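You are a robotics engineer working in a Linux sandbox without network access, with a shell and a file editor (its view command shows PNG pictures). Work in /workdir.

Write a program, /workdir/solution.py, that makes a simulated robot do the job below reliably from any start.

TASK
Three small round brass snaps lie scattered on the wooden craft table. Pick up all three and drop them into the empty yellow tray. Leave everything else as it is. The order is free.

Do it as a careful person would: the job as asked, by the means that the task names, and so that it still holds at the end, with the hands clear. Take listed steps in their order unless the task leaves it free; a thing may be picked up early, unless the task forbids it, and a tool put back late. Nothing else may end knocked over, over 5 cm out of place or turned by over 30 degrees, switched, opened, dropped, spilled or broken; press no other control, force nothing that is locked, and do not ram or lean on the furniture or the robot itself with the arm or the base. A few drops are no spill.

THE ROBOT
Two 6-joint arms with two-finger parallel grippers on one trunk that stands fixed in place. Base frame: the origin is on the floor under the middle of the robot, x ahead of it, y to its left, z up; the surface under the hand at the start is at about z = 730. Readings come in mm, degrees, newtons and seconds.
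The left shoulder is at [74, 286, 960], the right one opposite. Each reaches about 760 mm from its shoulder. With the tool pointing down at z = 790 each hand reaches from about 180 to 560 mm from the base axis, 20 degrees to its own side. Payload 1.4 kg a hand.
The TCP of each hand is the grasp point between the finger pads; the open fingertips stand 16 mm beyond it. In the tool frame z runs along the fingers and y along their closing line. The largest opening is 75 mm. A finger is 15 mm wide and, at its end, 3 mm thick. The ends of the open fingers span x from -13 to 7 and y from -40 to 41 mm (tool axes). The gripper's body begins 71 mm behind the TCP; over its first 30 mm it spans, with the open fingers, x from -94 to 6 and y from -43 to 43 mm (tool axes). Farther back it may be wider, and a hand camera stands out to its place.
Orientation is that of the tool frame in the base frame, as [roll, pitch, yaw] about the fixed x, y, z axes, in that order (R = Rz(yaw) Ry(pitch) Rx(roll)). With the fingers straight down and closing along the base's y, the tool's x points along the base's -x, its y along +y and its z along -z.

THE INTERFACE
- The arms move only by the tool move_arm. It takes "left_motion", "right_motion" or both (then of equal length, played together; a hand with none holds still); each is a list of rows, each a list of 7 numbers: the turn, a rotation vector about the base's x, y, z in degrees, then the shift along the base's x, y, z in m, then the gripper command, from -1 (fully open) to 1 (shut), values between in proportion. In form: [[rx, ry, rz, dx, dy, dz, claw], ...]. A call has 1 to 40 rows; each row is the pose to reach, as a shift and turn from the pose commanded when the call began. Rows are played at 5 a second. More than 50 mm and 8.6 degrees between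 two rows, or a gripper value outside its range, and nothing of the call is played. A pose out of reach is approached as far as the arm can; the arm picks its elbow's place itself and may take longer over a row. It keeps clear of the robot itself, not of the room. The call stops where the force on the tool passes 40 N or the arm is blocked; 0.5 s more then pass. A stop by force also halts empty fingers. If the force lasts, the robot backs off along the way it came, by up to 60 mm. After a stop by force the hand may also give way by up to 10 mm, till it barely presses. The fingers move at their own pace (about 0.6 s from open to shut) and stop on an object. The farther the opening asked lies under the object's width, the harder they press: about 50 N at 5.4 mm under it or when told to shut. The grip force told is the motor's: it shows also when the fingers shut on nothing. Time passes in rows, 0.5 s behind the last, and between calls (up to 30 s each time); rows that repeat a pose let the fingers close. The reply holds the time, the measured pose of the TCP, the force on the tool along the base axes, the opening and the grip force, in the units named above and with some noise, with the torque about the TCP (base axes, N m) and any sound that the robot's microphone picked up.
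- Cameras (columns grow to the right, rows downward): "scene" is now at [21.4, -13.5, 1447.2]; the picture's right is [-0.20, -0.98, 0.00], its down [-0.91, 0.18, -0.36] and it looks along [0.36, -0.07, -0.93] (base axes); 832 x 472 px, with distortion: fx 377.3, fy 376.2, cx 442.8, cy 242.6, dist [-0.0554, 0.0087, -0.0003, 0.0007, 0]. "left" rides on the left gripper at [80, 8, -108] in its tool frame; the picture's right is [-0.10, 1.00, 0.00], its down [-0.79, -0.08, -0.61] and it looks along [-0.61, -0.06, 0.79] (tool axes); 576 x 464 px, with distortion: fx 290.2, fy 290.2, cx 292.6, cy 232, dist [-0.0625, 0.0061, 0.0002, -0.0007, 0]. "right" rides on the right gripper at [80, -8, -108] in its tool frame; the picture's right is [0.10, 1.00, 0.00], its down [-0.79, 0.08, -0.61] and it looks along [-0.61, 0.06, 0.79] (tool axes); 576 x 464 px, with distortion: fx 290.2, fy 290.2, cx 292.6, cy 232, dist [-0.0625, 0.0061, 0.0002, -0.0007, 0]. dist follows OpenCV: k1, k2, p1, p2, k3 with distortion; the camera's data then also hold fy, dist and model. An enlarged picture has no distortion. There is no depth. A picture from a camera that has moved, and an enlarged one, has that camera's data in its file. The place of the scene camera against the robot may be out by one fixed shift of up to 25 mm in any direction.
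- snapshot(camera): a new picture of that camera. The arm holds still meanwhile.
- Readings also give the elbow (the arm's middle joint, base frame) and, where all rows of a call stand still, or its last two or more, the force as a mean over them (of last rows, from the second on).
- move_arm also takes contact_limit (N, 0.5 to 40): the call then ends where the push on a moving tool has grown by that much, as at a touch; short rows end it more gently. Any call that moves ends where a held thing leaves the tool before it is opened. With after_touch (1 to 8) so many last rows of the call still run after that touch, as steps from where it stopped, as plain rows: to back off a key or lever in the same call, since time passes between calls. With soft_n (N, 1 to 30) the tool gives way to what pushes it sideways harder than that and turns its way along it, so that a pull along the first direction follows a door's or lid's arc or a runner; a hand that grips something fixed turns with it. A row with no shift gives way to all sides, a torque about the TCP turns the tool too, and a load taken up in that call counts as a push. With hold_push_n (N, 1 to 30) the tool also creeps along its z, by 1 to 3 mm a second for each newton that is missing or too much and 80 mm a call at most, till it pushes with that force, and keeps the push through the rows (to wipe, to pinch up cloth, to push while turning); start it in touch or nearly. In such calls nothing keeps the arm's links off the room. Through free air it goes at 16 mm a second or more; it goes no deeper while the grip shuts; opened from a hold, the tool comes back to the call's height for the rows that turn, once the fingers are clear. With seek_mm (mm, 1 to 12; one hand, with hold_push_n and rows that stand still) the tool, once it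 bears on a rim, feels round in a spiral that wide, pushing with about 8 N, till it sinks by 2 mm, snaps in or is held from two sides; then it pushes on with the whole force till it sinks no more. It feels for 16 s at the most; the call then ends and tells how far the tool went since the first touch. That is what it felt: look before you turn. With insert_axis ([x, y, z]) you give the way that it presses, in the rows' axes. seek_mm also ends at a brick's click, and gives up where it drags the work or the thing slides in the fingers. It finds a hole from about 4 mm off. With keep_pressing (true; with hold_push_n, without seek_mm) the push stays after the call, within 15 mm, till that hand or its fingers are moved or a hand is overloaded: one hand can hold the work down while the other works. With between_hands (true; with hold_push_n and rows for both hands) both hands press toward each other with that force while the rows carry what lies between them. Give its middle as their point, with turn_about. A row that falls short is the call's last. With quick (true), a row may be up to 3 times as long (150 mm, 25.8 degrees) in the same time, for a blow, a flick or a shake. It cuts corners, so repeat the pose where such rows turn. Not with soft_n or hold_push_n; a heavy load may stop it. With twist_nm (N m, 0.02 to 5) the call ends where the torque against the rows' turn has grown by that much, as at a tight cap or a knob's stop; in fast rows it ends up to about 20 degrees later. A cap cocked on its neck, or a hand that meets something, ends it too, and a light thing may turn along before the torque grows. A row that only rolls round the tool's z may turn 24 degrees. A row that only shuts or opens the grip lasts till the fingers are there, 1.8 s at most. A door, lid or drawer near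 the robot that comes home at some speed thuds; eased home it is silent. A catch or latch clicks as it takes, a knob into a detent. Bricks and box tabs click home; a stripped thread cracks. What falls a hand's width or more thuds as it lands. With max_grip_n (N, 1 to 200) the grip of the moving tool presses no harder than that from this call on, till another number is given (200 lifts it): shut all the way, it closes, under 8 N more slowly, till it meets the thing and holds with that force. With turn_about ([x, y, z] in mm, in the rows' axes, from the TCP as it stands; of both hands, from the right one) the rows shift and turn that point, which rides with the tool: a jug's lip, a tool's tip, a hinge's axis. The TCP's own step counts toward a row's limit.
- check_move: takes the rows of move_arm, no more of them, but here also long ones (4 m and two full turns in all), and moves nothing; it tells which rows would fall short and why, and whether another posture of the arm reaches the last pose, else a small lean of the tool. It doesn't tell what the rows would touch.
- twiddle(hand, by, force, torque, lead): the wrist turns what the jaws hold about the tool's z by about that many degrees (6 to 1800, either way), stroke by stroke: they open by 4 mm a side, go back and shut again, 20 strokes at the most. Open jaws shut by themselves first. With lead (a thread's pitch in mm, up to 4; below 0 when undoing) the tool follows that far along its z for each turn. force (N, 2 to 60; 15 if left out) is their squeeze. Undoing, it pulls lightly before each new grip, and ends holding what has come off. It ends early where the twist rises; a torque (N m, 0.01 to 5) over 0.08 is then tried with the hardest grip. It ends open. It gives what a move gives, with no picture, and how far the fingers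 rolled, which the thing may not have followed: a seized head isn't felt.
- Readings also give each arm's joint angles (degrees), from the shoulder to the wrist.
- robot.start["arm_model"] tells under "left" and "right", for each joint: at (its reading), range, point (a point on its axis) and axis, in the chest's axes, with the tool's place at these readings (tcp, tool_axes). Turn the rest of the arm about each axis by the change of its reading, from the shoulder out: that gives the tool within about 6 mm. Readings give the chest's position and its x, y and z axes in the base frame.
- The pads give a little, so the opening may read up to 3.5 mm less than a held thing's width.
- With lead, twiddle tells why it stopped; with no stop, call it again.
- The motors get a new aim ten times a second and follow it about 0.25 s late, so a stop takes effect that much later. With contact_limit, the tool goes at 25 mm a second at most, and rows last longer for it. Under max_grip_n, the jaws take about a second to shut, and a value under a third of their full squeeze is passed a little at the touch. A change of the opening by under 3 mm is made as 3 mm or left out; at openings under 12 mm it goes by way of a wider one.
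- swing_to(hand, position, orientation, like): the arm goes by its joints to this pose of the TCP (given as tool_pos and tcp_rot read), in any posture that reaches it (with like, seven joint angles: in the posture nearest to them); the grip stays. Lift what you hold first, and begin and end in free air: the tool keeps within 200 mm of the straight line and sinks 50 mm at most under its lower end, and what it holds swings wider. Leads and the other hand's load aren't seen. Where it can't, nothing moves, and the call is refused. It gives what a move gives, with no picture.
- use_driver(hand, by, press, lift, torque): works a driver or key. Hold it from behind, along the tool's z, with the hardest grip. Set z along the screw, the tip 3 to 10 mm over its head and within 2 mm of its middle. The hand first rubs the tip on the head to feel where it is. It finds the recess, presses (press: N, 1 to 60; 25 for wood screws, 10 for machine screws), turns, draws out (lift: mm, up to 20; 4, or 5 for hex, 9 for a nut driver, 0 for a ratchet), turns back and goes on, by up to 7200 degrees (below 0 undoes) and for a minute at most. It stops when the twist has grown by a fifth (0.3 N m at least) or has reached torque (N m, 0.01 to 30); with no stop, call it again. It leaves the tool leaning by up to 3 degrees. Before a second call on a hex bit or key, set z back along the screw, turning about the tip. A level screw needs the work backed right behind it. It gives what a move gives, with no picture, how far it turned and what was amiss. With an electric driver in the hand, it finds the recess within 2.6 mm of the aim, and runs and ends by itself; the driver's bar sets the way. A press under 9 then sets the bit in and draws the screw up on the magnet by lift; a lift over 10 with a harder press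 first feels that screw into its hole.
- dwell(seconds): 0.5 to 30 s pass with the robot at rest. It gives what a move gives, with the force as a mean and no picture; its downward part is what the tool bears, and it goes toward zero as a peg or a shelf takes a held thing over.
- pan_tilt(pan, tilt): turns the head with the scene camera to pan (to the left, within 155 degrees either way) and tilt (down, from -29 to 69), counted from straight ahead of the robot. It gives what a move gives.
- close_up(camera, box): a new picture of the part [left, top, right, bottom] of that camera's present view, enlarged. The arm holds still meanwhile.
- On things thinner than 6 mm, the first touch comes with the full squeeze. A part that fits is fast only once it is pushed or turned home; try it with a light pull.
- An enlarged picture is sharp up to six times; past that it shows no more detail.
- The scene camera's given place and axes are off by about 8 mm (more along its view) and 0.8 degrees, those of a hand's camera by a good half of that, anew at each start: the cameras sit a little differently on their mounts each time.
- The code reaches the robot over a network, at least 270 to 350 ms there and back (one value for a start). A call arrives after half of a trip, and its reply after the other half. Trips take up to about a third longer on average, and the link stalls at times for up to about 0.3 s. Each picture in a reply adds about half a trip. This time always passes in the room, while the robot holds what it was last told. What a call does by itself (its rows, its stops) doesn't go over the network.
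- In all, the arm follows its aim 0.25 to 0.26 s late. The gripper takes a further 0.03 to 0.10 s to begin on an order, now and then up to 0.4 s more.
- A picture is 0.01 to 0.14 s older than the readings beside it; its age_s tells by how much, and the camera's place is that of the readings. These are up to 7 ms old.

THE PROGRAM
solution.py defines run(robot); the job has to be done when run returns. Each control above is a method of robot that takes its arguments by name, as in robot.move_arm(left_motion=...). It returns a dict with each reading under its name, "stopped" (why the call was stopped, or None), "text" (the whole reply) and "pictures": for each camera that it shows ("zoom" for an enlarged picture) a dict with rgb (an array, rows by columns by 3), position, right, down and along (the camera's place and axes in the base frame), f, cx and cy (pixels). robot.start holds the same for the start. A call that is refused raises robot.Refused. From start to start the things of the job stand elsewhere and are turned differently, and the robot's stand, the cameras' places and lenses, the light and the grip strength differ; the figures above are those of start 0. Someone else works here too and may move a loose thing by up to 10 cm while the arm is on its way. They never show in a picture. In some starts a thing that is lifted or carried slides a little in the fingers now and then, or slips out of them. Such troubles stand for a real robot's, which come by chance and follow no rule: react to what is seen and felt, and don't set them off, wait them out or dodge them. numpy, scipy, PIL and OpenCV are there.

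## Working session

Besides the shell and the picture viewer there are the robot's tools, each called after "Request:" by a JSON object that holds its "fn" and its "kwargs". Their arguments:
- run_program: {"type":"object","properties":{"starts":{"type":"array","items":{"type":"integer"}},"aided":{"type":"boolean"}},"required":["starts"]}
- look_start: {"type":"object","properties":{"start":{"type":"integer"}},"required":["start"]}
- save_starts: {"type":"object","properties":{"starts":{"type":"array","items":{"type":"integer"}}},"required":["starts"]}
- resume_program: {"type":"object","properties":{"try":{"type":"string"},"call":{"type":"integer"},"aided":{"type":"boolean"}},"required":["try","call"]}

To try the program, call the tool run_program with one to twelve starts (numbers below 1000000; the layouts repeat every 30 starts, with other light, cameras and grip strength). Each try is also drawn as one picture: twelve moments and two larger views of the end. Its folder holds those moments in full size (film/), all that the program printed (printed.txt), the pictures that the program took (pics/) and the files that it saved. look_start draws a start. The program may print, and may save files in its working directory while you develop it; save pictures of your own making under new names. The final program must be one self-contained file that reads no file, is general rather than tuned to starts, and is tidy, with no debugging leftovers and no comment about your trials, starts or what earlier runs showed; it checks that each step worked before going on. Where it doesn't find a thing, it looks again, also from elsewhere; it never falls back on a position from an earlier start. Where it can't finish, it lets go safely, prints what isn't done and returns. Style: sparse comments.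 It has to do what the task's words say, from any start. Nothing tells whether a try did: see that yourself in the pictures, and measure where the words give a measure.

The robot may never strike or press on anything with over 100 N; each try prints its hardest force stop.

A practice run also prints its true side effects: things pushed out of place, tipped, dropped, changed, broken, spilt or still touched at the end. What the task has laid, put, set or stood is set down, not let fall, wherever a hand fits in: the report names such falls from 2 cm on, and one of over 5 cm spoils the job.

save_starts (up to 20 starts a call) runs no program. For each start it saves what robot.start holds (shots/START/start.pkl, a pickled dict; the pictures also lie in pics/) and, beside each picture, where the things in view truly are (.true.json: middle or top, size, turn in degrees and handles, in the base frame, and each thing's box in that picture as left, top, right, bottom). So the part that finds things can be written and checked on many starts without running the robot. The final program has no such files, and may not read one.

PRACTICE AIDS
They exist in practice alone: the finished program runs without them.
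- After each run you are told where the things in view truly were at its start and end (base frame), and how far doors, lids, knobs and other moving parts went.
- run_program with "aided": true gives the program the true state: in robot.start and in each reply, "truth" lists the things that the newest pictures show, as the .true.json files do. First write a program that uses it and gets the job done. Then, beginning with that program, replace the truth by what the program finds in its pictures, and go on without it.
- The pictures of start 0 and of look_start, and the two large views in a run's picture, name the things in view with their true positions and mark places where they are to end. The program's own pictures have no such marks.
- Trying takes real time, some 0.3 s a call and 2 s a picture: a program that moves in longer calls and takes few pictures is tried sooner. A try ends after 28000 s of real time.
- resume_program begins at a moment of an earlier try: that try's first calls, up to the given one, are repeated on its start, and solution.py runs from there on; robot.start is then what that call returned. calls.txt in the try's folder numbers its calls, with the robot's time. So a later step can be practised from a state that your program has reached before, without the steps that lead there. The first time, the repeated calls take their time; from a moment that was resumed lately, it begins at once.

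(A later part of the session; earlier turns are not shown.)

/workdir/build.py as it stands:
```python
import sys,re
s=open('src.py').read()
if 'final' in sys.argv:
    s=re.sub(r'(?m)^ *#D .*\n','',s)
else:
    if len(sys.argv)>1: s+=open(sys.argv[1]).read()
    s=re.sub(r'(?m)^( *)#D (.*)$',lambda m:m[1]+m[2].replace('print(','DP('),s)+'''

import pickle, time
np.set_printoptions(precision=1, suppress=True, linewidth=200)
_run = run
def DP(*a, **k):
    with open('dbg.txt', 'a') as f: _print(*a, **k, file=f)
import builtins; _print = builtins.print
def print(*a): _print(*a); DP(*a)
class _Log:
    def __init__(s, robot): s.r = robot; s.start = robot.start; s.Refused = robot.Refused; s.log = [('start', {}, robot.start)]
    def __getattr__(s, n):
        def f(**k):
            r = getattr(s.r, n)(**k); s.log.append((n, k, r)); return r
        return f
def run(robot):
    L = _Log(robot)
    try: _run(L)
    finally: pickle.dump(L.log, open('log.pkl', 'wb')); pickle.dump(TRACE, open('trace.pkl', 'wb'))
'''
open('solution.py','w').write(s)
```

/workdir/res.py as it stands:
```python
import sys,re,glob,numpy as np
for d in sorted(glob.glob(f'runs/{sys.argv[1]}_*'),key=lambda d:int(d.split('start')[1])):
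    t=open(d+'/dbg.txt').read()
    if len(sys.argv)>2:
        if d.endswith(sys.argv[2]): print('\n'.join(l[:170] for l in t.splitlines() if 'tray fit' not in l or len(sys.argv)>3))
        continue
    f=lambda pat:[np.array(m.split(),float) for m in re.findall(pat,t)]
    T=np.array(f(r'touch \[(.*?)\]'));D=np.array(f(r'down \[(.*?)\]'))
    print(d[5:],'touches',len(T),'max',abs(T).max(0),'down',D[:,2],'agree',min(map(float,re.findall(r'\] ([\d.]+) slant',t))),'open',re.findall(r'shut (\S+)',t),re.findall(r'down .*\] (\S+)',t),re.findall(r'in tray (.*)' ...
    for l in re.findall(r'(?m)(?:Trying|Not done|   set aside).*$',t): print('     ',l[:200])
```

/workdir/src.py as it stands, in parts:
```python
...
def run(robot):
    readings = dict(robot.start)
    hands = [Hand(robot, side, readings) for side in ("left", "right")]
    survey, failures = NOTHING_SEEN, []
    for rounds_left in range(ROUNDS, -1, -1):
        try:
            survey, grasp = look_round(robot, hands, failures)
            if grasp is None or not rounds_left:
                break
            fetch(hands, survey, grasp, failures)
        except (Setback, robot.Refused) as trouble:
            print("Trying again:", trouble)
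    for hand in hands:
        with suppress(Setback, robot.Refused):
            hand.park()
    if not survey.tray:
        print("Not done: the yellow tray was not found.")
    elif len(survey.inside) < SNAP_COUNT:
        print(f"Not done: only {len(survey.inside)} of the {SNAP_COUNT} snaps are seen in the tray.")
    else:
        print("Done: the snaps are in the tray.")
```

Request:
{"fn": "run_program", "kwargs": {"starts": [311,329,341,359,312,313,314,315,316,317,318,319]}}

```text
start 311: the program ran to its end; ended at 141 s after 85 calls; force stops 0; side effects: none; picture: runs/028_start311/film.png
truly, at the start (base frame, mm): brass snap middle [529.0, 256.0, 732.0], turned -87.0 degrees; badge tray middle [490.0, -69.0, 742.0], turned 38.0 degrees; brass snap middle [632.0, -193.0, 732.0], turned -91.0 degrees; brass snap middle [588.0, -275.0, 732.0], turned 170.0 degrees
truly, at the end (base frame, mm): brass snap middle [477.0, -95.0, 736.0], turned -125.0 degrees; badge tray middle [490.0, -69.0, 742.0], turned 37.0 degrees; brass snap middle [482.0, -61.0, 736.0], turned -77.0 degrees; brass snap middle [519.0, -61.0, 736.0], turned -172.0 degrees
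truly, parts that move: eyelet press ram slides from 0 (shut) to 31 (open) mm: -0 at the start, -0 to -0 on the way, -0 at the end; badge press ram slides from 0 (shut) to 36 (open) mm: -0 at the start, -0 to -0 on the way, -0 at the end; badge press die table slides from 0 (shut) to 100 (open) mm: 0 at the start, 0 to 0 on the way, 0 at the end
Done: the snaps are in the tray.

start 329: the program ran to its end; ended at 150 s after 85 calls; force stops 0; side effects: none; picture: runs/028_start329/film.png
truly, at the start (base frame, mm): brass snap middle [455.0, 228.0, 732.0], turned 143.0 degrees; badge tray middle [506.0, 54.0, 742.0], turned -107.0 degrees; brass snap middle [600.0, -85.0, 732.0], turned -45.0 degrees; brass snap middle [505.0, -99.0, 732.0], turned 145.0 degrees; badge shell middle [725.0, 235.0, 736.0], turned 0.0 degrees; badge shell middle [726.0, 166.0, 736.0], turned 0.0 degrees
truly, at the end (base frame, mm): brass snap middle [513.0, 24.0, 736.0], turned 125.0 degrees; badge tray middle [506.0, 54.0, 742.0], turned -107.0 degrees; brass snap middle [499.0, 59.0, 736.0], turned -30.0 degrees; brass snap middle [526.0, 74.0, 736.0], turned 159.0 degrees
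Done: the snaps are in the tray.

start 341: the program ran to its end; ended at 145 s after 85 calls; force stops 0; side effects: none; picture: runs/028_start341/film.png
truly, at the start (base frame, mm): brass snap middle [529.0, 256.0, 732.0], turned -87.0 degrees; badge tray middle [490.0, -69.0, 742.0], turned 38.0 degrees; brass snap middle [632.0, -193.0, 732.0], turned -91.0 degrees; brass snap middle [588.0, -275.0, 732.0], turned 170.0 degrees; pin back middle [726.0, -234.0, 736.0], turned 0.0 degrees; pin back middle [725.0, -165.0, 736.0], turned 0.0 degrees; pin back tray middle [760.0, -200.0, 740.0], turned -90.0 degrees; thread cone middle [730.0, 600.0, 762.0], turned 0.0 degrees; full bobbin middle [745.0, 468.0, 740.0], turned 0.0 degrees; empty bobbin middle [745.0, 420.0, 740.0], turned 0.0 degrees
truly, at the end (base frame, mm): brass snap middle [476.0, -94.0, 736.0], turned -123.0 degrees; badge tray middle [489.0, -69.0, 742.0], turned 37.0 degrees; brass snap middle [482.0, -59.0, 736.0], turned -78.0 degrees; brass snap middle [519.0, -63.0, 736.0], turned -169.0 degrees
truly, parts that move: eyelet press ram slides from 0 (shut) to 31 (open) mm: -0 at the start, -0 to -0 on the way, -0 at the end; badge press ram slides from 0 (shut) to 36 (open) mm: -0 at the start, -0 to -0 on the way, -0 at the end; badge press die table slides from 0 (shut) to 100 (open) mm: 0 at the start, 0 to 0 on the way, 0 at the end
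Done: the snaps are in the tray.

start 359: the program ran to its end; ended at 156 s after 96 calls; force stops 0; side effects: none; picture: runs/028_start359/film.png
truly, at the start (base frame, mm): brass snap middle [455.0, 228.0, 732.0], turned 143.0 degrees; badge tray middle [506.0, 54.0, 742.0], turned -107.0 degrees; brass snap middle [600.0, -85.0, 732.0], turned -45.0 degrees; brass snap middle [505.0, -99.0, 732.0], turned 145.0 degrees
truly, at the end (base frame, mm): brass snap middle [513.0, 24.0, 736.0], turned 117.0 degrees; badge tray middle [506.0, 54.0, 742.0], turned -107.0 degrees; brass snap middle [496.0, 58.0, 736.0], turned -30.0 degrees; brass snap middle [524.0, 74.0, 736.0], turned 149.0 degrees
truly, parts that move: badge press ram slides from 0 (shut) to 36 (open) mm: -0 at the start, -0 to -0 on the way, -0 at the end
Trying again: the snap has gone from under the hand
Done: the snaps are in the tray.

start 312: the program ran to its end; ended at 163 s after 96 calls; force stops 0; side effects: none; picture: runs/028_start312/film.png
truly, at the start (base frame, mm): brass snap middle [386.0, 127.0, 732.0], turned -13.0 degrees; badge tray middle [508.0, 27.0, 742.0], turned 77.0 degrees; brass snap middle [532.0, -206.0, 732.0], turned 101.0 degrees; brass snap middle [541.0, -174.0, 732.0], turned -5.0 degrees; pin back middle [676.0, -234.0, 736.0], turned 0.0 degrees; pin back middle [675.0, -165.0, 736.0], turned 0.0 degrees; badge shell middle [676.0, 166.0, 736.0], turned 0.0 degrees; plotter pen middle [700.0, 0.0, 763.0], turned 0.0 degrees; badge shell middle [675.0, 235.0, 736.0], turned 0.0 degrees; leather tag middle [681.0, -350.0, 731.0], turned 0.0 degrees; pen cup middle [700.0, 0.0, 745.0], turned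 0.0 degrees; pin back tray middle [710.0, -200.0, 740.0], turned -90.0 degrees
truly, at the end (base frame, mm): brass snap middle [515.0, -1.0, 736.0], turned -44.0 degrees; badge tray middle [508.0, 27.0, 742.0], turned 77.0 degrees; brass snap middle [533.0, 49.0, 736.0], turned 95.0 degrees; brass snap middle [495.0, 29.0, 736.0], turned 16.0 degrees; thread cone middle [680.0, 600.0, 762.0], turned 0.0 degrees; leather tag middle [681.0, -460.0, 731.0], turned 8.0 degrees; full bobbin middle [695.0, 468.0, 740.0], turned 0.0 degrees; leather tag middle [681.0, -405.0, 731.0], turned 4.0 degrees; empty bobbin middle [695.0, 420.0, 740.0], turned 0.0 degrees; label roll middle [690.0, -630.0, 758.0], turned 0.0 degrees; empty bobbin middle [696.0, 373.0, 740.0], turned 0.0 degrees; leather tag middle [681.0, -350.0, 731.0], turned 0.0 degrees
truly, parts that move: badge press die table slides from 0 (shut) to 100 (open) mm: 0 at the start, 0 to 0 on the way, 0 at the end
Trying again: the snap has gone from under the hand
Done: the snaps are in the tray.

start 313: the program ran to its end; ended at 142 s after 85 calls; force stops 0; side effects: none; picture: runs/028_start313/film.png
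truly, at the start (base frame, mm): brass snap middle [470.0, 166.0, 732.0], turned 57.0 degrees; badge tray middle [481.0, 52.0, 742.0], turned 29.0 degrees; brass snap middle [532.0, -142.0, 732.0], turned -36.0 degrees; brass snap middle [422.0, -162.0, 732.0], turned 84.0 degrees; pin back middle [725.0, -165.0, 736.0], turned 0.0 degrees; pin back middle [726.0, -234.0, 736.0], turned 0.0 degrees
truly, at the end (base frame, mm): brass snap middle [507.0, 56.0, 736.0], turned 43.0 degrees; badge tray middle [481.0, 52.0, 742.0], turned 29.0 degrees; brass snap middle [476.0, 61.0, 736.0], turned -14.0 degrees; brass snap middle [464.0, 29.0, 736.0], turned 106.0 degrees
Done: the snaps are in the tray.

start 314: the program ran to its end; ended at 156 s after 96 calls; force stops 0; side effects: none; picture: runs/028_start314/film.png
truly, at the start (base frame, mm): brass snap middle [466.0, 290.0, 732.0], turned -56.0 degrees; badge tray middle [482.0, 30.0, 742.0], turned 18.0 degrees; brass snap middle [371.0, -168.0, 732.0], turned 143.0 degrees; brass snap middle [404.0, -126.0, 732.0], turned 33.0 degrees; thread cone middle [630.0, 600.0, 762.0], turned 0.0 degrees; full bobbin middle [645.0, 468.0, 740.0], turned 0.0 degrees; empty bobbin middle [645.0, 420.0, 740.0], turned 0.0 degrees; pin back middle [625.0, -165.0, 736.0], turned 0.0 degrees; pin back middle [626.0, -234.0, 736.0], turned 0.0 degrees; empty bobbin middle [646.0, 373.0, 740.0], turned 0.0 degrees; bobbin tray middle [670.0, 420.0, 737.0], turned -90.0 degrees; plotter pen middle [650.0, 0.0, 763.0], turned 0.0 degrees; full bobbin middle [697.0, 468.0, 740.0], turned 0.0 degrees; pin back tray middle [660.0, -200.0, 740.0], turned -90.0 degrees; thread cone middle [705.0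, 600.0, 762.0], turned 0.0 degrees; pen cup middle [650.0, 0.0, 745.0], turned 0.0 degrees
truly, at the end (base frame, mm): brass snap middle [479.0, 41.0, 736.0], turned -88.0 degrees; badge tray middle [482.0, 30.0, 742.0], turned 18.0 degrees; brass snap middle [461.0, 9.0, 736.0], turned 170.0 degrees; brass snap middle [510.0, 26.0, 736.0], turned 42.0 degrees; leather tag middle [631.0, -460.0, 731.0], turned 8.0 degrees; thread cone middle [630.0, 600.0, 762.0], turned 0.0 degrees; leather tag middle [631.0, -405.0, 731.0], turned 4.0 degrees; full bobbin middle [645.0, 468.0, 740.0], turned 0.0 degrees; empty bobbin middle [645.0, 420.0, 740.0], turned 0.0 degrees; leather tag middle [631.0, -350.0, 731.0], turned 0.0 degrees; label roll middle [640.0, -630.0, 758.0], turned 0.0 degrees; empty bobbin middle [646.0, 373.0, 740.0], turned 0.0 degrees; bobbin tray middle [670.0, 420.0, 737.0], turned -90.0 degrees; full bobbin middle [697.0, 468.0, 740.0], turned 0.0 degrees; full bobbin middle [696.0, 419.0, 740.0], turned 0.0 degrees; empty bobbin middle [695.0, 371.0, 740.0], turned 0.0 degrees
Trying again: the snap has gone from under the hand
Done: the snaps are in the tray.

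start 315: the program ran to its end; ended at 181 s after 106 calls; force stops 0; side effects: none; picture: runs/028_start315/film.png
truly, at the start (base frame, mm): brass snap middle [430.0, 280.0, 732.0], turned -75.0 degrees; badge tray middle [408.0, 72.0, 742.0], turned -169.0 degrees; brass snap middle [461.0, -68.0, 732.0], turned 3.0 degrees; brass snap middle [474.0, -243.0, 732.0], turned -18.0 degrees; badge shell middle [676.0, 166.0, 736.0], turned 0.0 degrees; badge shell middle [675.0, 235.0, 736.0], turned 0.0 degrees; plotter pen middle [700.0, 0.0, 763.0], turned 0.0 degrees
truly, at the end (base frame, mm): brass snap middle [386.0, 54.0, 736.0], turned -60.0 degrees; badge tray middle [408.0, 72.0, 742.0], turned -169.0 degrees; brass snap middle [402.0, 80.0, 736.0], turned 21.0 degrees; brass snap middle [432.0, 63.0, 736.0], turned 19.0 degrees; leather tag middle [681.0, -460.0, 731.0], turned 8.0 degrees; thread cone middle [680.0, 600.0, 762.0], turned 0.0 degrees; leather tag middle [681.0, -405.0, 731.0], turned 4.0 degrees; full bobbin middle [695.0, 468.0, 740.0], turned 0.0 degrees; empty bobbin middle [695.0, 420.0, 740.0], turned 0.0 degrees; leather tag middle [681.0, -350.0, 731.0], turned 0.0 degrees; label roll middle [690.0, -630.0, 758.0], turned 0.0 degrees; empty bobbin middle [696.0, 373.0, 740.0], turned 0.0 degrees
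Trying again: the left arm was stopped: stopped in row 7 (left hand): the held thing left the tool; the commanded pose is now the measured one
Done: the snaps are in the tray.

start 316: the program ran to its end; ended at 135 s after 85 calls; force stops 0; side effects: none; picture: runs/028_start316/film.png
truly, at the start (base frame, mm): brass snap middle [544.0, 66.0, 732.0], turned -51.0 degrees; badge tray middle [497.0, -70.0, 742.0], turned -64.0 degrees; brass snap middle [588.0, -230.0, 732.0], turned 173.0 degrees; brass snap middle [544.0, -264.0, 732.0], turned -61.0 degrees; thread cone middle [680.0, 550.0, 762.0], turned 0.0 degrees; full bobbin middle [695.0, 418.0, 740.0], turned 0.0 degrees; empty bobbin middle [695.0, 370.0, 740.0], turned 0.0 degrees; empty bobbin middle [696.0, 323.0, 740.0], turned 0.0 degrees; bobbin tray middle [720.0, 370.0, 737.0], turned -90.0 degrees; full bobbin middle [747.0, 418.0, 740.0], turned 0.0 degrees; full bobbin middle [746.0, 369.0, 740.0], turned 0.0 degrees; thread cone middle [755.0, 550.0, 762.0], turned 0.0 degrees; empty bobbin middle [745.0, 321.0, 740.0], turned 0.0 degrees; pin back middle [675.0, -215.0, 736.0], turned 0.0 degrees
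truly, at the end (base frame, mm): brass snap middle [498.0, -38.0, 736.0], turned -60.0 degrees; badge tray middle [497.0, -70.0, 742.0], turned -64.0 degrees; brass snap middle [488.0, -74.0, 736.0], turned -177.0 degrees; brass snap middle [517.0, -89.0, 736.0], turned -43.0 degrees; thread cone middle [680.0, 550.0, 762.0], turned 0.0 degrees; leather tag middle [681.0, -510.0, 731.0], turned 8.0 degrees; leather tag middle [681.0, -455.0, 731.0], turned 4.0 degrees; leather tag middle [681.0, -400.0, 731.0], turned 0.0 degrees; full bobbin middle [695.0, 418.0, 740.0], turned 0.0 degrees; empty bobbin middle [695.0, 370.0, 740.0], turned 0.0 degrees
truly, parts that move: badge press ram slides from 0 (shut) to 36 (open) mm: -0 at the start, -0 to -0 on the way, -0 at the end; badge press die table slides from 0 (shut) to 100 (open) mm: 0 at the start, 0 to 0 on the way, 0 at the end
Done: the snaps are in the tray.

start 317: the program ran to its end; ended at 152 s after 93 calls; force stops 0; side effects: none; picture: runs/028_start317/film.png
truly, at the start (base frame, mm): brass snap middle [502.0, 94.0, 732.0], turned -69.0 degrees; badge tray middle [498.0, -50.0, 742.0], turned -4.0 degrees; brass snap middle [429.0, -293.0, 732.0], turned -154.0 degrees; brass snap middle [324.0, -163.0, 732.0], turned 19.0 degrees; pin back middle [625.0, -215.0, 736.0], turned 0.0 degrees; pin back middle [626.0, -284.0, 736.0], turned 0.0 degrees; pin back tray middle [660.0, -250.0, 740.0], turned -90.0 degrees; plotter pen middle [650.0, -50.0, 763.0], turned 0.0 degrees; leather tag middle [631.0, -400.0, 731.0], turned 0.0 degrees; pen cup middle [650.0, -50.0, 745.0], turned 0.0 degrees; pin back middle [696.0, -216.0, 736.0], turned 0.0 degrees; pin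 back middle [695.0, -286.0, 736.0], turned 0.0 degrees; full bobbin middle [645.0, 418.0, 740.0], turned 0.0 degrees; thread cone middle [630.0, 550.0, 762.0], turned 0.0 degrees; empty bobbin middle [645.0, 370.0, 740.0], turned 0.0 degrees; leather tag middle [631.0, -455.0, 731.0], turned 4.0 degrees
truly, at the end (base frame, mm): brass snap middle [471.0, -36.0, 736.0], turned -83.0 degrees; badge tray middle [498.0, -50.0, 742.0], turned -4.0 degrees; brass snap middle [461.0, -77.0, 736.0], turned -126.0 degrees; brass snap middle [526.0, -39.0, 736.0], turned 38.0 degrees; thread cone middle [630.0, 550.0, 762.0], turned 0.0 degrees; leather tag middle [631.0, -510.0, 731.0], turned 8.0 degrees; leather tag middle [631.0, -455.0, 731.0], turned 4.0 degrees; leather tag middle [631.0, -400.0, 731.0], turned 0.0 degrees; full bobbin middle [645.0, 418.0, 740.0], turned 0.0 degrees; empty bobbin middle [645.0, 370.0, 740.0], turned 0.0 degrees; empty bobbin middle [646.0, 323.0, 740.0], turned 0.0 degrees; label roll middle [640.0, -680.0, 758.0], turned 0.0 degrees; bobbin tray middle [670.0, 370.0, 737.0], turned -90.0 degrees; pin back middle [626.0, -284.0, 736.0], turned 0.0 degrees; full bobbin middle [697.0, 418.0, 740.0], turned 0.0 degrees; thread cone middle [705.0, 550.0, 762.0], turned 0.0 degrees
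Trying again: the snap has gone from under the hand
Trying again: the right arm was stopped: stopped in row 11 (right hand): the held thing left the tool; the commanded pose is now the measured one
Done: the snaps are in the tray.

start 318: the program ran to its end; ended at 162 s after 96 calls; force stops 0; side effects: none; picture: runs/028_start318/film.png
truly, at the start (base frame, mm): brass snap middle [582.0, 219.0, 732.0], turned -60.0 degrees; badge tray middle [502.0, -70.0, 742.0], turned -162.0 degrees; brass snap middle [410.0, -209.0, 732.0], turned 164.0 degrees; brass snap middle [516.0, -181.0, 732.0], turned 167.0 degrees; pin back middle [676.0, -234.0, 736.0], turned 0.0 degrees; pin back middle [675.0, -165.0, 736.0], turned 0.0 degrees
truly, at the end (base frame, mm): brass snap middle [496.0, -57.0, 736.0], turned -92.0 degrees; badge tray middle [502.0, -70.0, 742.0], turned -162.0 degrees; brass snap middle [482.0, -89.0, 736.0], turned -177.0 degrees; brass snap middle [530.0, -75.0, 736.0], turned -179.0 degrees; leather tag middle [681.0, -460.0, 731.0], turned 8.0 degrees; thread cone middle [680.0, 600.0, 762.0], turned 0.0 degrees; leather tag middle [681.0, -405.0, 731.0], turned 4.0 degrees; full bobbin middle [695.0, 468.0, 740.0], turned 0.0 degrees; empty bobbin middle [695.0, 420.0, 740.0], turned 0.0 degrees; leather tag middle [681.0, -350.0, 731.0], turned 0.0 degrees; label roll middle [690.0, -630.0, 758.0], turned 0.0 degrees; empty bobbin middle [696.0, 373.0, 740.0], turned 0.0 degrees; bobbin tray middle [720.0, 420.0, 737.0], turned -90.0 degrees
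truly, parts that move: badge press ram slides from 0 (shut) to 36 (open) mm: -0 at the start, -0 to -0 on the way, -0 at the end
Trying again: the snap has gone from under the hand
Done: the snaps are in the tray.

start 319: the program ran to its end; ended at 143 s after 87 calls; force stops 0; side effects: none; picture: runs/028_start319/film.png
truly, at the start (base frame, mm): brass snap middle [475.0, 301.0, 732.0], turned -111.0 degrees; badge tray middle [433.0, -107.0, 742.0], turned -43.0 degrees; brass snap middle [504.0, -272.0, 732.0], turned -114.0 degrees; brass snap middle [395.0, -246.0, 732.0], turned 89.0 degrees
truly, at the end (base frame, mm): brass snap middle [421.0, -79.0, 736.0], turned -159.0 degrees; badge tray middle [433.0, -107.0, 742.0], turned -43.0 degrees; brass snap middle [430.0, -115.0, 736.0], turned -94.0 degrees; brass snap middle [461.0, -119.0, 736.0], turned 102.0 degrees; thread cone middle [680.0, 600.0, 762.0], turned 0.0 degrees; leather tag middle [681.0, -460.0, 731.0], turned 8.0 degrees; full bobbin middle [695.0, 468.0, 740.0], turned 0.0 degrees; leather tag middle [681.0, -405.0, 731.0], turned 4.0 degrees; empty bobbin middle [695.0, 420.0, 740.0], turned 0.0 degrees; label roll middle [690.0, -630.0, 758.0], turned 0.0 degrees; empty bobbin middle [696.0, 373.0, 740.0], turned 0.0 degrees; leather tag middle [681.0, -350.0, 731.0], turned 0.0 degrees
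Done: the snaps are in the tray.
```

```bash
cd /workdir && python3 res.py 028 | cut -c1-260; python3 res.py 028 start315 | sed -n 1,40p; python3 res.py 028 start317
```

```text
028_start311 touches 3 max [0.4 0.9 0.7] down [8.5 6.5 6.5] agree 0.98 open ['22.6', '21.4', '21.4'] ['22.6', '21.4', '21.4'] [0.69, 0.59, 0.58] looks 0 cal 4 ['0 25', '0 30']
028_start312 touches 3 max [0.7 0.5 1.5] down [ 6.8 12.   6.2] agree 0.0 open ['22.3', '22.1', '21.2'] ['22.3', '22.1', '21.1'] [0.72, 0.67, 0.63] looks 0 cal 4 ['30 10', '0 15']
      Trying again: the snap has gone from under the hand
028_start313 touches 3 max [0.6 0.9 0.9] down [6.4 7.3 8.2] agree 0.98 open ['21.4', '21.4', '22.4'] ['21.3', '21.3', '22.4'] [0.7, 0.66, 0.61] looks 0 cal 4 ['0 15', '0 15']
028_start314 touches 3 max [1.  0.6 0.9] down [7.8 7.  5.5] agree 0.0 open ['22.6', '22.6', '22.4'] ['22.6', '22.6', '22.4'] [0.74, 0.71, 0.63] looks 0 cal 4 ['-10 10']
      Trying again: the snap has gone from under the hand
028_start315 touches 4 max [2.6 0.7 1.3] down [6.1 7.8 4.2] agree 0.97 open ['21.3', '21.3', '21.3', '21.3'] ['21.3', '21.3', '21.3'] [0.7, 0.69, 0.65] looks 0 cal 4 []
      Trying again: the left arm was stopped: stopped in row 7 (left hand): the held thing left the tool; the commanded pose is now the measured one
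028_start316 touches 3 max [2.4 0.7 0.8] down [8.3 6.6 7.3] agree 0.97 open ['21.2', '21.2', '21.2'] ['21.2', '21.2', '21.2'] [0.68, 0.66, 0.62] looks 0 cal 4 ['0 20', '0 25']
028_start317 touches 3 max [2.  0.5 1.2] down [6.3 8.1] agree 0.0 open ['22.6', '21.2', '22.6'] ['22.6', '22.6'] [0.73, 0.69, 0.55] looks 0 cal 4 ['-10 10']
      Trying again: the snap has gone from under the hand
      Trying again: the right arm was stopped: stopped in row 11 (right hand): the held thing left the tool; the commanded pose is now the measured one
028_start318 touches 3 max [2.5 1.1 1.3] down [8.5 7.7 7.7] agree 0.0 open ['21.2', '21.3', '22.6'] ['21.2', '21.3', '22.6'] [0.69, 0.65, 0.62] looks 0 cal 4 ['0 20']
      Trying again: the snap has gone from under the hand
028_start319 touches 3 max [0.7 0.8 2.3] down [6.5 6.1 6.1] agree 0.75 open ['22.1', '21.3', '21.8'] ['22.1', '21.3', '22.1'] [0.78, 0.77, 0.65] looks 0 cal 5 []
028_start329 touches 3 max [0.8 0.7 1.2] down [6.6 7.3 6.9] agree 0.97 open ['21.5', '22.2', '21.1'] ['21.5', '22.2', '21.1'] [0.66, 0.64, 0.63] looks 0 cal 4 ['0 30']
028_start341 touches 3 max [1.5 0.8 1.4] down [7.3 7.9 5.8] agree 0.97 open ['22.5', '21.3', '21.1'] ['22.3', '21.1', '21.1'] [0.76, 0.54, 0.51] looks 0 cal 4 ['0 25', '0 30']
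028_start359 touches 3 max [1.2 0.8 1.5] down [4.4 6.7 5.3] agree 0.0 open ['22.6', '21.3', '21.1'] ['22.2', '21.1', '21.1'] [0.65, 0.6, 0.55] looks 0 cal 4 ['0 30']
      Trying again: the snap has gone from under the hand
   in tray []
survey 0 [[449.0, -63.5], [419.0, 280.0], [464.0, -242.0]] 0
   shift left [-3.3  1.7  3.7]
   shift left [-3.   1.9  3.7]
grasp left [419. 280.] 0 10 -> [429. 282.] 0 10
   sight 65.0 1 [430.7 282.7 732. ] 1.0 slant [-1.1 -0.5]
   sight 40.0 1 [431.1 279.7 732.1] 0.99 slant [-1.5 -0.4]
   sight 20.0 1 [430.9 278.5 732.1] 1.0 slant [-1.5 -0.9]
   touch [-2.6  0.7  1.1] [-1.6, -1.1, 3.9]
   soft 21.6 shut 21.3 24.4 [-1.5  0.9] 1.1
Trying again: the left arm was stopped: stopped in row 7 (left hand): the held thing left the tool; the commanded pose is now the measured one
   in tray []
survey 0 [[371.0, 197.5], [449.0, -63.5], [462.5, -240.5]] 0
grasp left [371.  197.5] 0 10 -> [384.  198.5] 0 10
   sight 65.0 1 [385.3 199.  733.3] 0.97 slant [-1.2 -0.4]
   sight 40.0 1 [384.7 198.7 733. ] 0.98 slant [-1.3 -0.5]
   sight 20.0 1 [384.  197.3 732.9] 1.0 slant [-1.1 -0.7]
   touch [-0.3  0.4  0.9] [-0.7, 1.5, 4.3]
   soft 21.6 shut 21.3 24.0 [-0.2  0.4] 0.8
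   over tray [375.3  85.6 772. ] [387.   51.5] 728.9 729.4 0
   over tray [386.   51.2 772.1] [385.6  50.7] 728.9 730.4 1
   down [ 0.7 -0.9  6.1] 21.3
   in tray [0.68]
survey 0 [[449.0, -63.5], [462.5, -242.0]] 1
   shift right [ 1.3  5.4 -1.1]
   shift right [ 2.   5.3 -1.1]
grasp right [ 462.5 -242. ] 0 10 -> [ 474.5 -241. ] 0 10
   sight 65.0 1 [ 475.6 -243.6  732.3] 1.0 slant [-0.5  0. ]
   sight 40.0 1 [ 475.3 -244.1  732.3] 1.0 slant [-0.9  0. ]
   sight 20.0 1 [ 474.8 -244.7  732.8] 1.0 slant [-0.8 -1.3]
   touch [0.6 0.2 0.7] [-5.1, 0.0, 2.3]
   soft 21.6 shut 21.3 23.7 [1.2 1.4] 0.6
   over tray [378.   55.  773.3] [435.1  71.5] 728.8 732.7 3
   over tray [434.6  73.4 774.8] [436.8  66.6] 728.8 733.4 4
   down [-0.6  1.   7.8] 21.3
   in tray [0.71, 0.7]
survey 0 [[449.0, -63.5]] 2
grasp right [449.  -63.5] 0 10 -> [464.  -65.5] 0 10
   sight 65.0 1 [464.5 -66.6 733.1] 1.0 slant [-1.7 -0.1]
   sight 40.0 1 [463.5 -67.5 733. ] 1.0 slant [-1.7 -0.4]
   in tray []
survey 0 [[486.0, 74.5], [309.5, -179.0], [414.5, -311.0]] 0
   shift right [ 2.1 -5.6 -3. ]
   shift right [ 1.7 -5.9 -1.6]
grasp right [ 309.5 -179. ] 0 10 -> [ 317.5 -165. ] -10 10
   sight 65.0 1 [ 321.1 -162.8  731.7] 1.0 slant [-2.  -1.4]
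   sight 40.0 0 [ 323.2 -163.9  731.9] 0.0 slant [-1.4 -1. ]
Trying again: the snap has gone from under the hand
   in tray []
survey 0 [[374.0, -179.5], [486.0, 74.5], [414.5, -311.0]] 0
grasp right [ 374.  -179.5] 0 10 -> [ 388.  -167.5] 0 10
   sight 65.0 1 [ 389.9 -164.2  731.9] 1.0 slant [-2.1 -1.7]
   sight 40.0 1 [ 390.7 -164.   731.9] 1.0 slant [-1.9 -1.7]
   sight 20.0 1 [ 390.4 -164.3  732.3] 1.0 slant [-1.9 -2.6]
   touch [-0.5 -0.2 -0.1] [-4.2, -0.7, 2.6]
   soft 22.6 shut 22.6 22.4 [ 0. -0.] 0.0
   over tray [458.7 -79.3 771.5] [527.8 -43.5] 728.3 730.4 -3
   over tray [528.5 -42.9 773. ] [527.4 -39.5] 728.3 727.8 -2
   down [ 0.1 -0.   6.3] 22.6
   in tray [0.69]
survey 0 [[486.0, 74.5], [416.0, -311.0]] 1
grasp right [ 416. -311.] 0 10 -> [ 430. -295.] 0 10
   sight 65.0 1 [ 430.3 -292.   732.4] 1.0 slant [-1.5 -2.4]
   sight 40.0 1 [ 430.1 -291.7  731.9] 1.0 slant [-1.6 -2.5]
   sight 20.0 1 [ 430.  -291.4  732. ] 1.0 slant [-1.3 -2.9]
   touch [-1.9 -0.5 -0.1] [1.0, 0.2, 4.5]
   soft 21.5 shut 21.2 20.7 [-1.  -0.4] -0.1
Trying again: the right arm was stopped: stopped in row 11 (right hand): the held thing left the tool; the commanded pose is now the measured one
   in tray [0.69, 0.55]
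survey 0 [[486.0, 74.5]] 2
   shift left [ 0.  -5.2  0.9]
   shift left [-0.2 -4.8  0.8]
grasp left [486.   74.5] 0 10 -> [505.   85.5] 0 10
   sight 65.0 1 [504.5  87.4 735.7] 1.0 slant [1.6 1. ]
   sight 40.0 1 [503.9  88.9 735.9] 1.0 slant [1.2 1.8]
   sight 20.0 1 [502.8  88.9 735.4] 0.96 slant [1.1 2.5]
   touch [ 2.  -0.4  1.2] [-2.7, 0.7, 2.8]
   soft 22.9 shut 22.6 22.1 [ 2.  -0.8] 1.2
   over tray [458.2 -47.5 770.1] [471.7 -45.3] 731.4 735.2 2
   over tray [470.9 -47.1 776.1] [473.1 -44.3] 731.4 734.5 2
   down [-1.8 -1.1  8.1] 22.6
   in tray [0.73, 0.69, 0.55]
survey 0 [] 3
Done: the snaps are in the tray.
```

View /workdir/runs/028_start317/film.png

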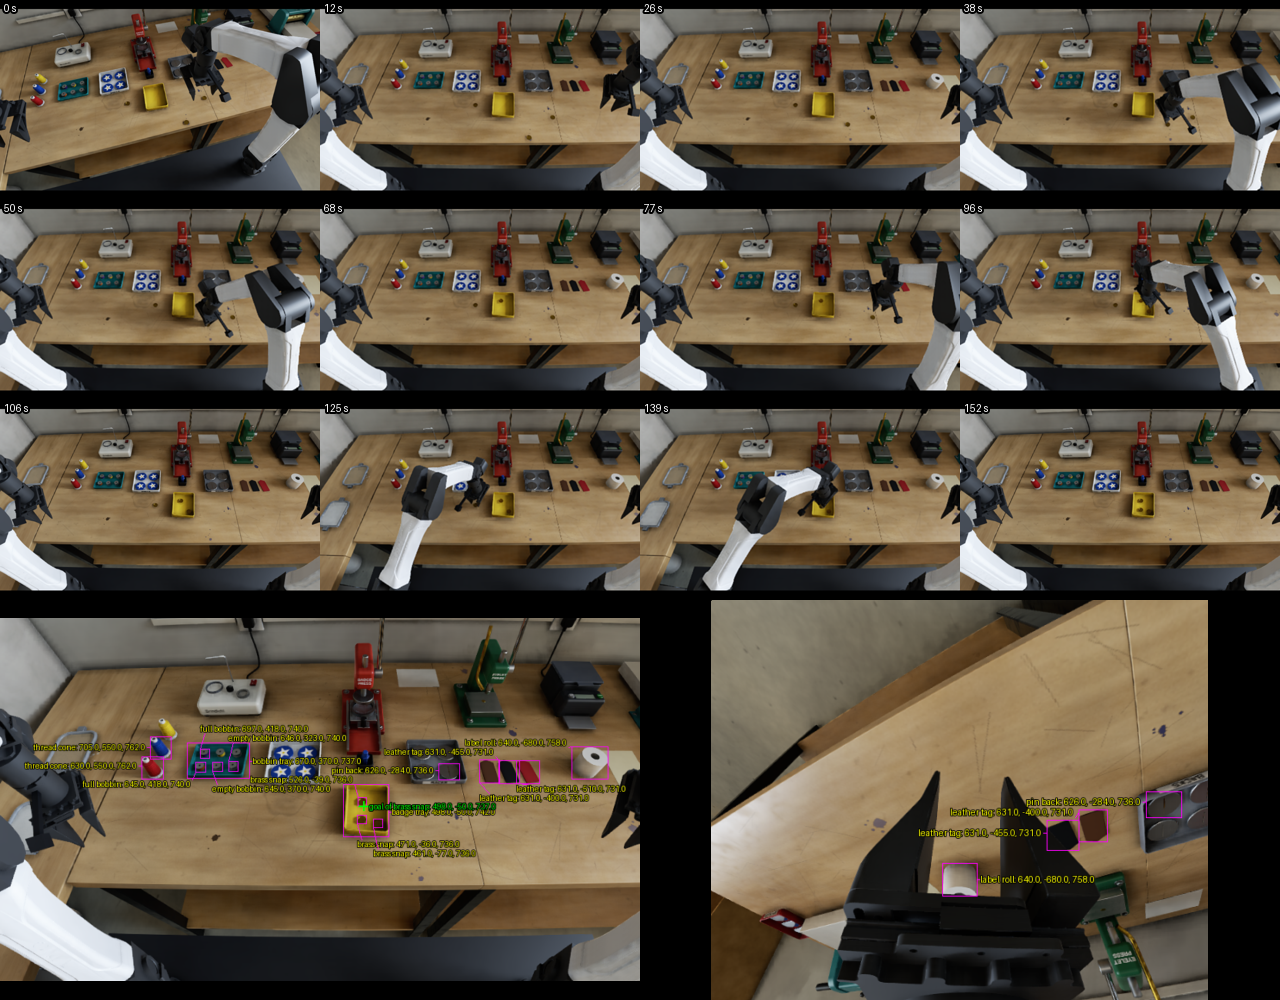

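```bash
cd /workdir && python3 res.py 028 start312; python3 res.py 028 start319 | grep -v "in tray"
```

```text
   in tray []
survey 0 [[367.5, 126.5], [515.0, -206.0], [525.5, -173.0]] 0
   shift left [-4.5  5.  -3.4]
   shift left [-4.5  5.1 -3.8]
grasp left [367.5 126.5] 0 10 -> [383.5 120.5] 0 10
   sight 65.0 1 [384.8 120.9 733.3] 1.0 slant [1.9 0.6]
   sight 40.0 0 [385.2 122.8 733.3] 0.0 slant [1.3 0.4]
Trying again: the snap has gone from under the hand
   in tray []
survey 0 [[444.5, 182.5], [515.0, -206.0], [524.0, -173.0]] 0
grasp left [444.5 182.5] 0 10 -> [460.5 180.5] 0 10
   sight 65.0 1 [462.3 180.7 732.5] 1.0 slant [2.4 0.9]
   sight 40.0 1 [461.9 181.9 733.1] 0.99 slant [2.2 0.6]
   sight 20.0 1 [461.8 181.8 733.3] 1.0 slant [ 1.7 -0. ]
   touch [-0.4  0.3  0.8] [-1.4, 1.2, 3.4]
   soft 22.9 shut 22.3 20.9 [-0.4 -0.1] 0.7
   over tray [469.6  39.6 772.6] [514.3  -5.3] 729.3 729.7 1
   over tray [511.7  -3.7 769.7] [514.3  -6.8] 729.3 731.9 0
   down [-0.4  0.5  6.8] 22.3
   in tray [0.63]
survey 0 [[515.0, -206.0], [524.0, -173.0]] 1
   shift right [ 0.8  0.8 -3.8]
   shift right [ 0.7  1.2 -3.6]
grasp right [ 515. -206.] 30 10 -> [ 521. -211.] 30 10
   sight 65.0 1 [ 526.9 -209.8  728.1] 1.0 slant [-1.2 -4.5]
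   sight 40.0 1 [ 532.5 -209.7  730.5] 1.0 slant [-1.  -4.6]
   sight 20.0 1 [ 533.4 -209.1  731. ] 1.0 slant [-0.7 -4.8]
   touch [ 0.7 -0.5  1.5] [-5.7, -1.0, 4.0]
   soft 22.3 shut 22.1 21.9 [ 1. -2.] 1.2
   over tray [472.4  11.4 779.3] [531.8  40.4] 727.1 726.0 -3
   over tray [532.4  39.  768.8] [533.   44.3] 727.1 723.2 -5
   down [ 4.5  2.2 12. ] 22.1
   in tray [0.71, 0.64]
survey 0 [[524.0, -173.0]] 2
grasp right [ 524. -173.] 0 15 -> [ 543. -178.] 0 15
   sight 65.0 1 [ 545.2 -178.   729.8] 1.0 slant [-1.4 -4.5]
   sight 40.0 1 [ 544.1 -178.1  730.2] 1.0 slant [-1.1 -5.1]
   sight 20.0 1 [ 543.8 -176.8  730.7] 1.0 slant [-1.1 -4.1]
   touch [0.4 0.1 0.8] [3.3, 0.8, 3.0]
   soft 21.8 shut 21.2 21.0 [ 0.9 -1. ] 0.4
   over tray [471.4  11.8 778.9] [501.   22.6] 726.7 725.9 -3
   over tray [499.6  23.8 768.6] [502.5  22.6] 726.7 724.2 -3
   down [-0.9 -0.3  6.2] 21.1
   in tray [0.72, 0.67, 0.63]
survey 0 [] 3
Done: the snaps are in the tray.
survey 0 [[378.5, -252.5], [486.5, -276.5], [453.5, 295.0]] 0
   shift right [ 3.8 -0.4 -3.5]
   shift right [ 3.6 -0.1 -3.2]
grasp right [ 378.5 -252.5] 0 10 -> [ 382.5 -247.5] 0 10
   sight 65.0 1 [ 389.1 -247.1  727.9] 0.98 slant [-1.9 -3.9]
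   sight 40.0 1 [ 394.5 -248.7  729.5] 1.0 slant [-1.9 -4.1]
   sight 20.0 1 [ 395.1 -248.8  731. ] 1.0 slant [-1.4 -4.8]
   touch [ 0.5 -0.1  0.2] [-0.8, 0.5, 4.0]
   soft 22.4 shut 22.1 25.8 [0.8 0.4] 0.2
   over tray [ 391.9 -121.9  769.7] [ 461.2 -126.6] 727.0 727.0 -4
   over tray [ 461.  -127.1  770.2] [ 463.2 -122.4] 727.0 728.0 -4
   down [-0.4 -0.5  6.5] 22.1
survey 0 [[486.5, -276.5], [453.5, 295.0]] 1
   shift left None
   shift left [ 1.8 -2.6 -6.4]
   shift left [ 1.1 -2.6 -7. ]
grasp left [453.5 295. ] 0 10 -> [481.5 296. ] 0 10
   sight 65.0 1 [481.6 298.4 733.2] 1.0 slant [1.6 3.8]
   sight 40.0 1 [478.5 301.5 733. ] 0.92 slant [0.3 3.7]
   sight 20.0 1 [477.1 301.7 733.3] 0.75 slant [0.8 3.2]
   touch [ 0.7 -0.8  2.3] [0.0, -0.2, 5.0]
   soft 21.8 shut 21.3 25.3 [ 0.6 -2. ] 2.2
   over tray [399.3 -95.2 773. ] [419.  -96.8] 729.3 735.9 -1
   over tray [417.4 -94.9 768.1] [421.6 -94.8] 729.3 738.6 -1
   down [-2.2  1.6  6.1] 21.3
survey 0 [[486.5, -276.5]] 2
grasp right [ 486.5 -276.5] 0 10 -> [ 506.5 -273.5] 0 10
   sight 65.0 1 [ 506.1 -272.2  731.5] 0.99 slant [-1.9 -4.4]
   sight 40.0 1 [ 505.7 -273.5  731.1] 1.0 slant [-2.1 -4.7]
   sight 20.0 1 [ 505.8 -274.4  731.1] 1.0 slant [-1.6 -4. ]
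   touch [-0.2  0.2  1. ] [1.4, 0.8, 4.1]
   soft 22.4 shut 21.8 26.3 [ 0.1 -0.1] 0.9
   over tray [ 392.7 -123.4  768.6] [ 426.  -124.7] 727.1 726.7 -3
   over tray [ 425.5 -125.5  769.1] [ 427.  -123.2] 727.1 727.5 -3
   down [0.7 1.4 6.1] 22.1
survey 0 [] 3
Done: the snaps are in the tray.
```

```bash
cd /workdir && python3 - <<'E'
s=open('src.py').read()
a="        except (Setback, robot.Refused) as trouble:\n"
assert s.count(a)==1
s=s.replace(a,"        except (Setback, robot.Refused, ValueError) as trouble:\n")
open('src.py','w').write(s)
E
cp src.py src_v5.py; python3 build.py final && cp solution.py final_v5.py && python3 -c "import solution" && awk 'length>120' solution.py | wc -l; grep -n "#" solution.py; python3 -m pyflakes solution.py 2>&1 | head; wc -l solution.py
```

```text
0
11:# Lengths are in mm, angles in degrees and forces in N.
25:# Places high over the table: ahead of a shoulder, outward from it, and the hand's twist outward.
72:# ---------------------------------------------------------------- seeing
231:    # The snap's wall shows on the side toward the camera, so that side counts only once the fit is close.
304:    # Only what a large ball can touch from outside counts, and nothing beside the grey fingers.
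363:# ---------------------------------------------------------------- moving
502:        # The soft joints are wound up for a purely downward push, so that the fingertips do not skid.
543:            # After a stop the commanded pose is known only roughly; a swing sets it anew.
584:# ---------------------------------------------------------------- choosing a grasp
647:    # From afar a snap may seem just out of reach; then the hand goes near it and looks for itself.
652:# ---------------------------------------------------------------- picking
684:            # Part of a rim tells the direction to the snap, but not its distance or lean.
712:            # The table is nearer or farther than the snap's size suggested.
742:# ---------------------------------------------------------------- putting down
801:# ---------------------------------------------------------------- the job
837:        # A corner of the tray that is seen by itself looks like a snap.
847:        # A place that keeps failing is tried again only after looks from elsewhere.
python3.13: No module named pyflakes
894 solution.py
```

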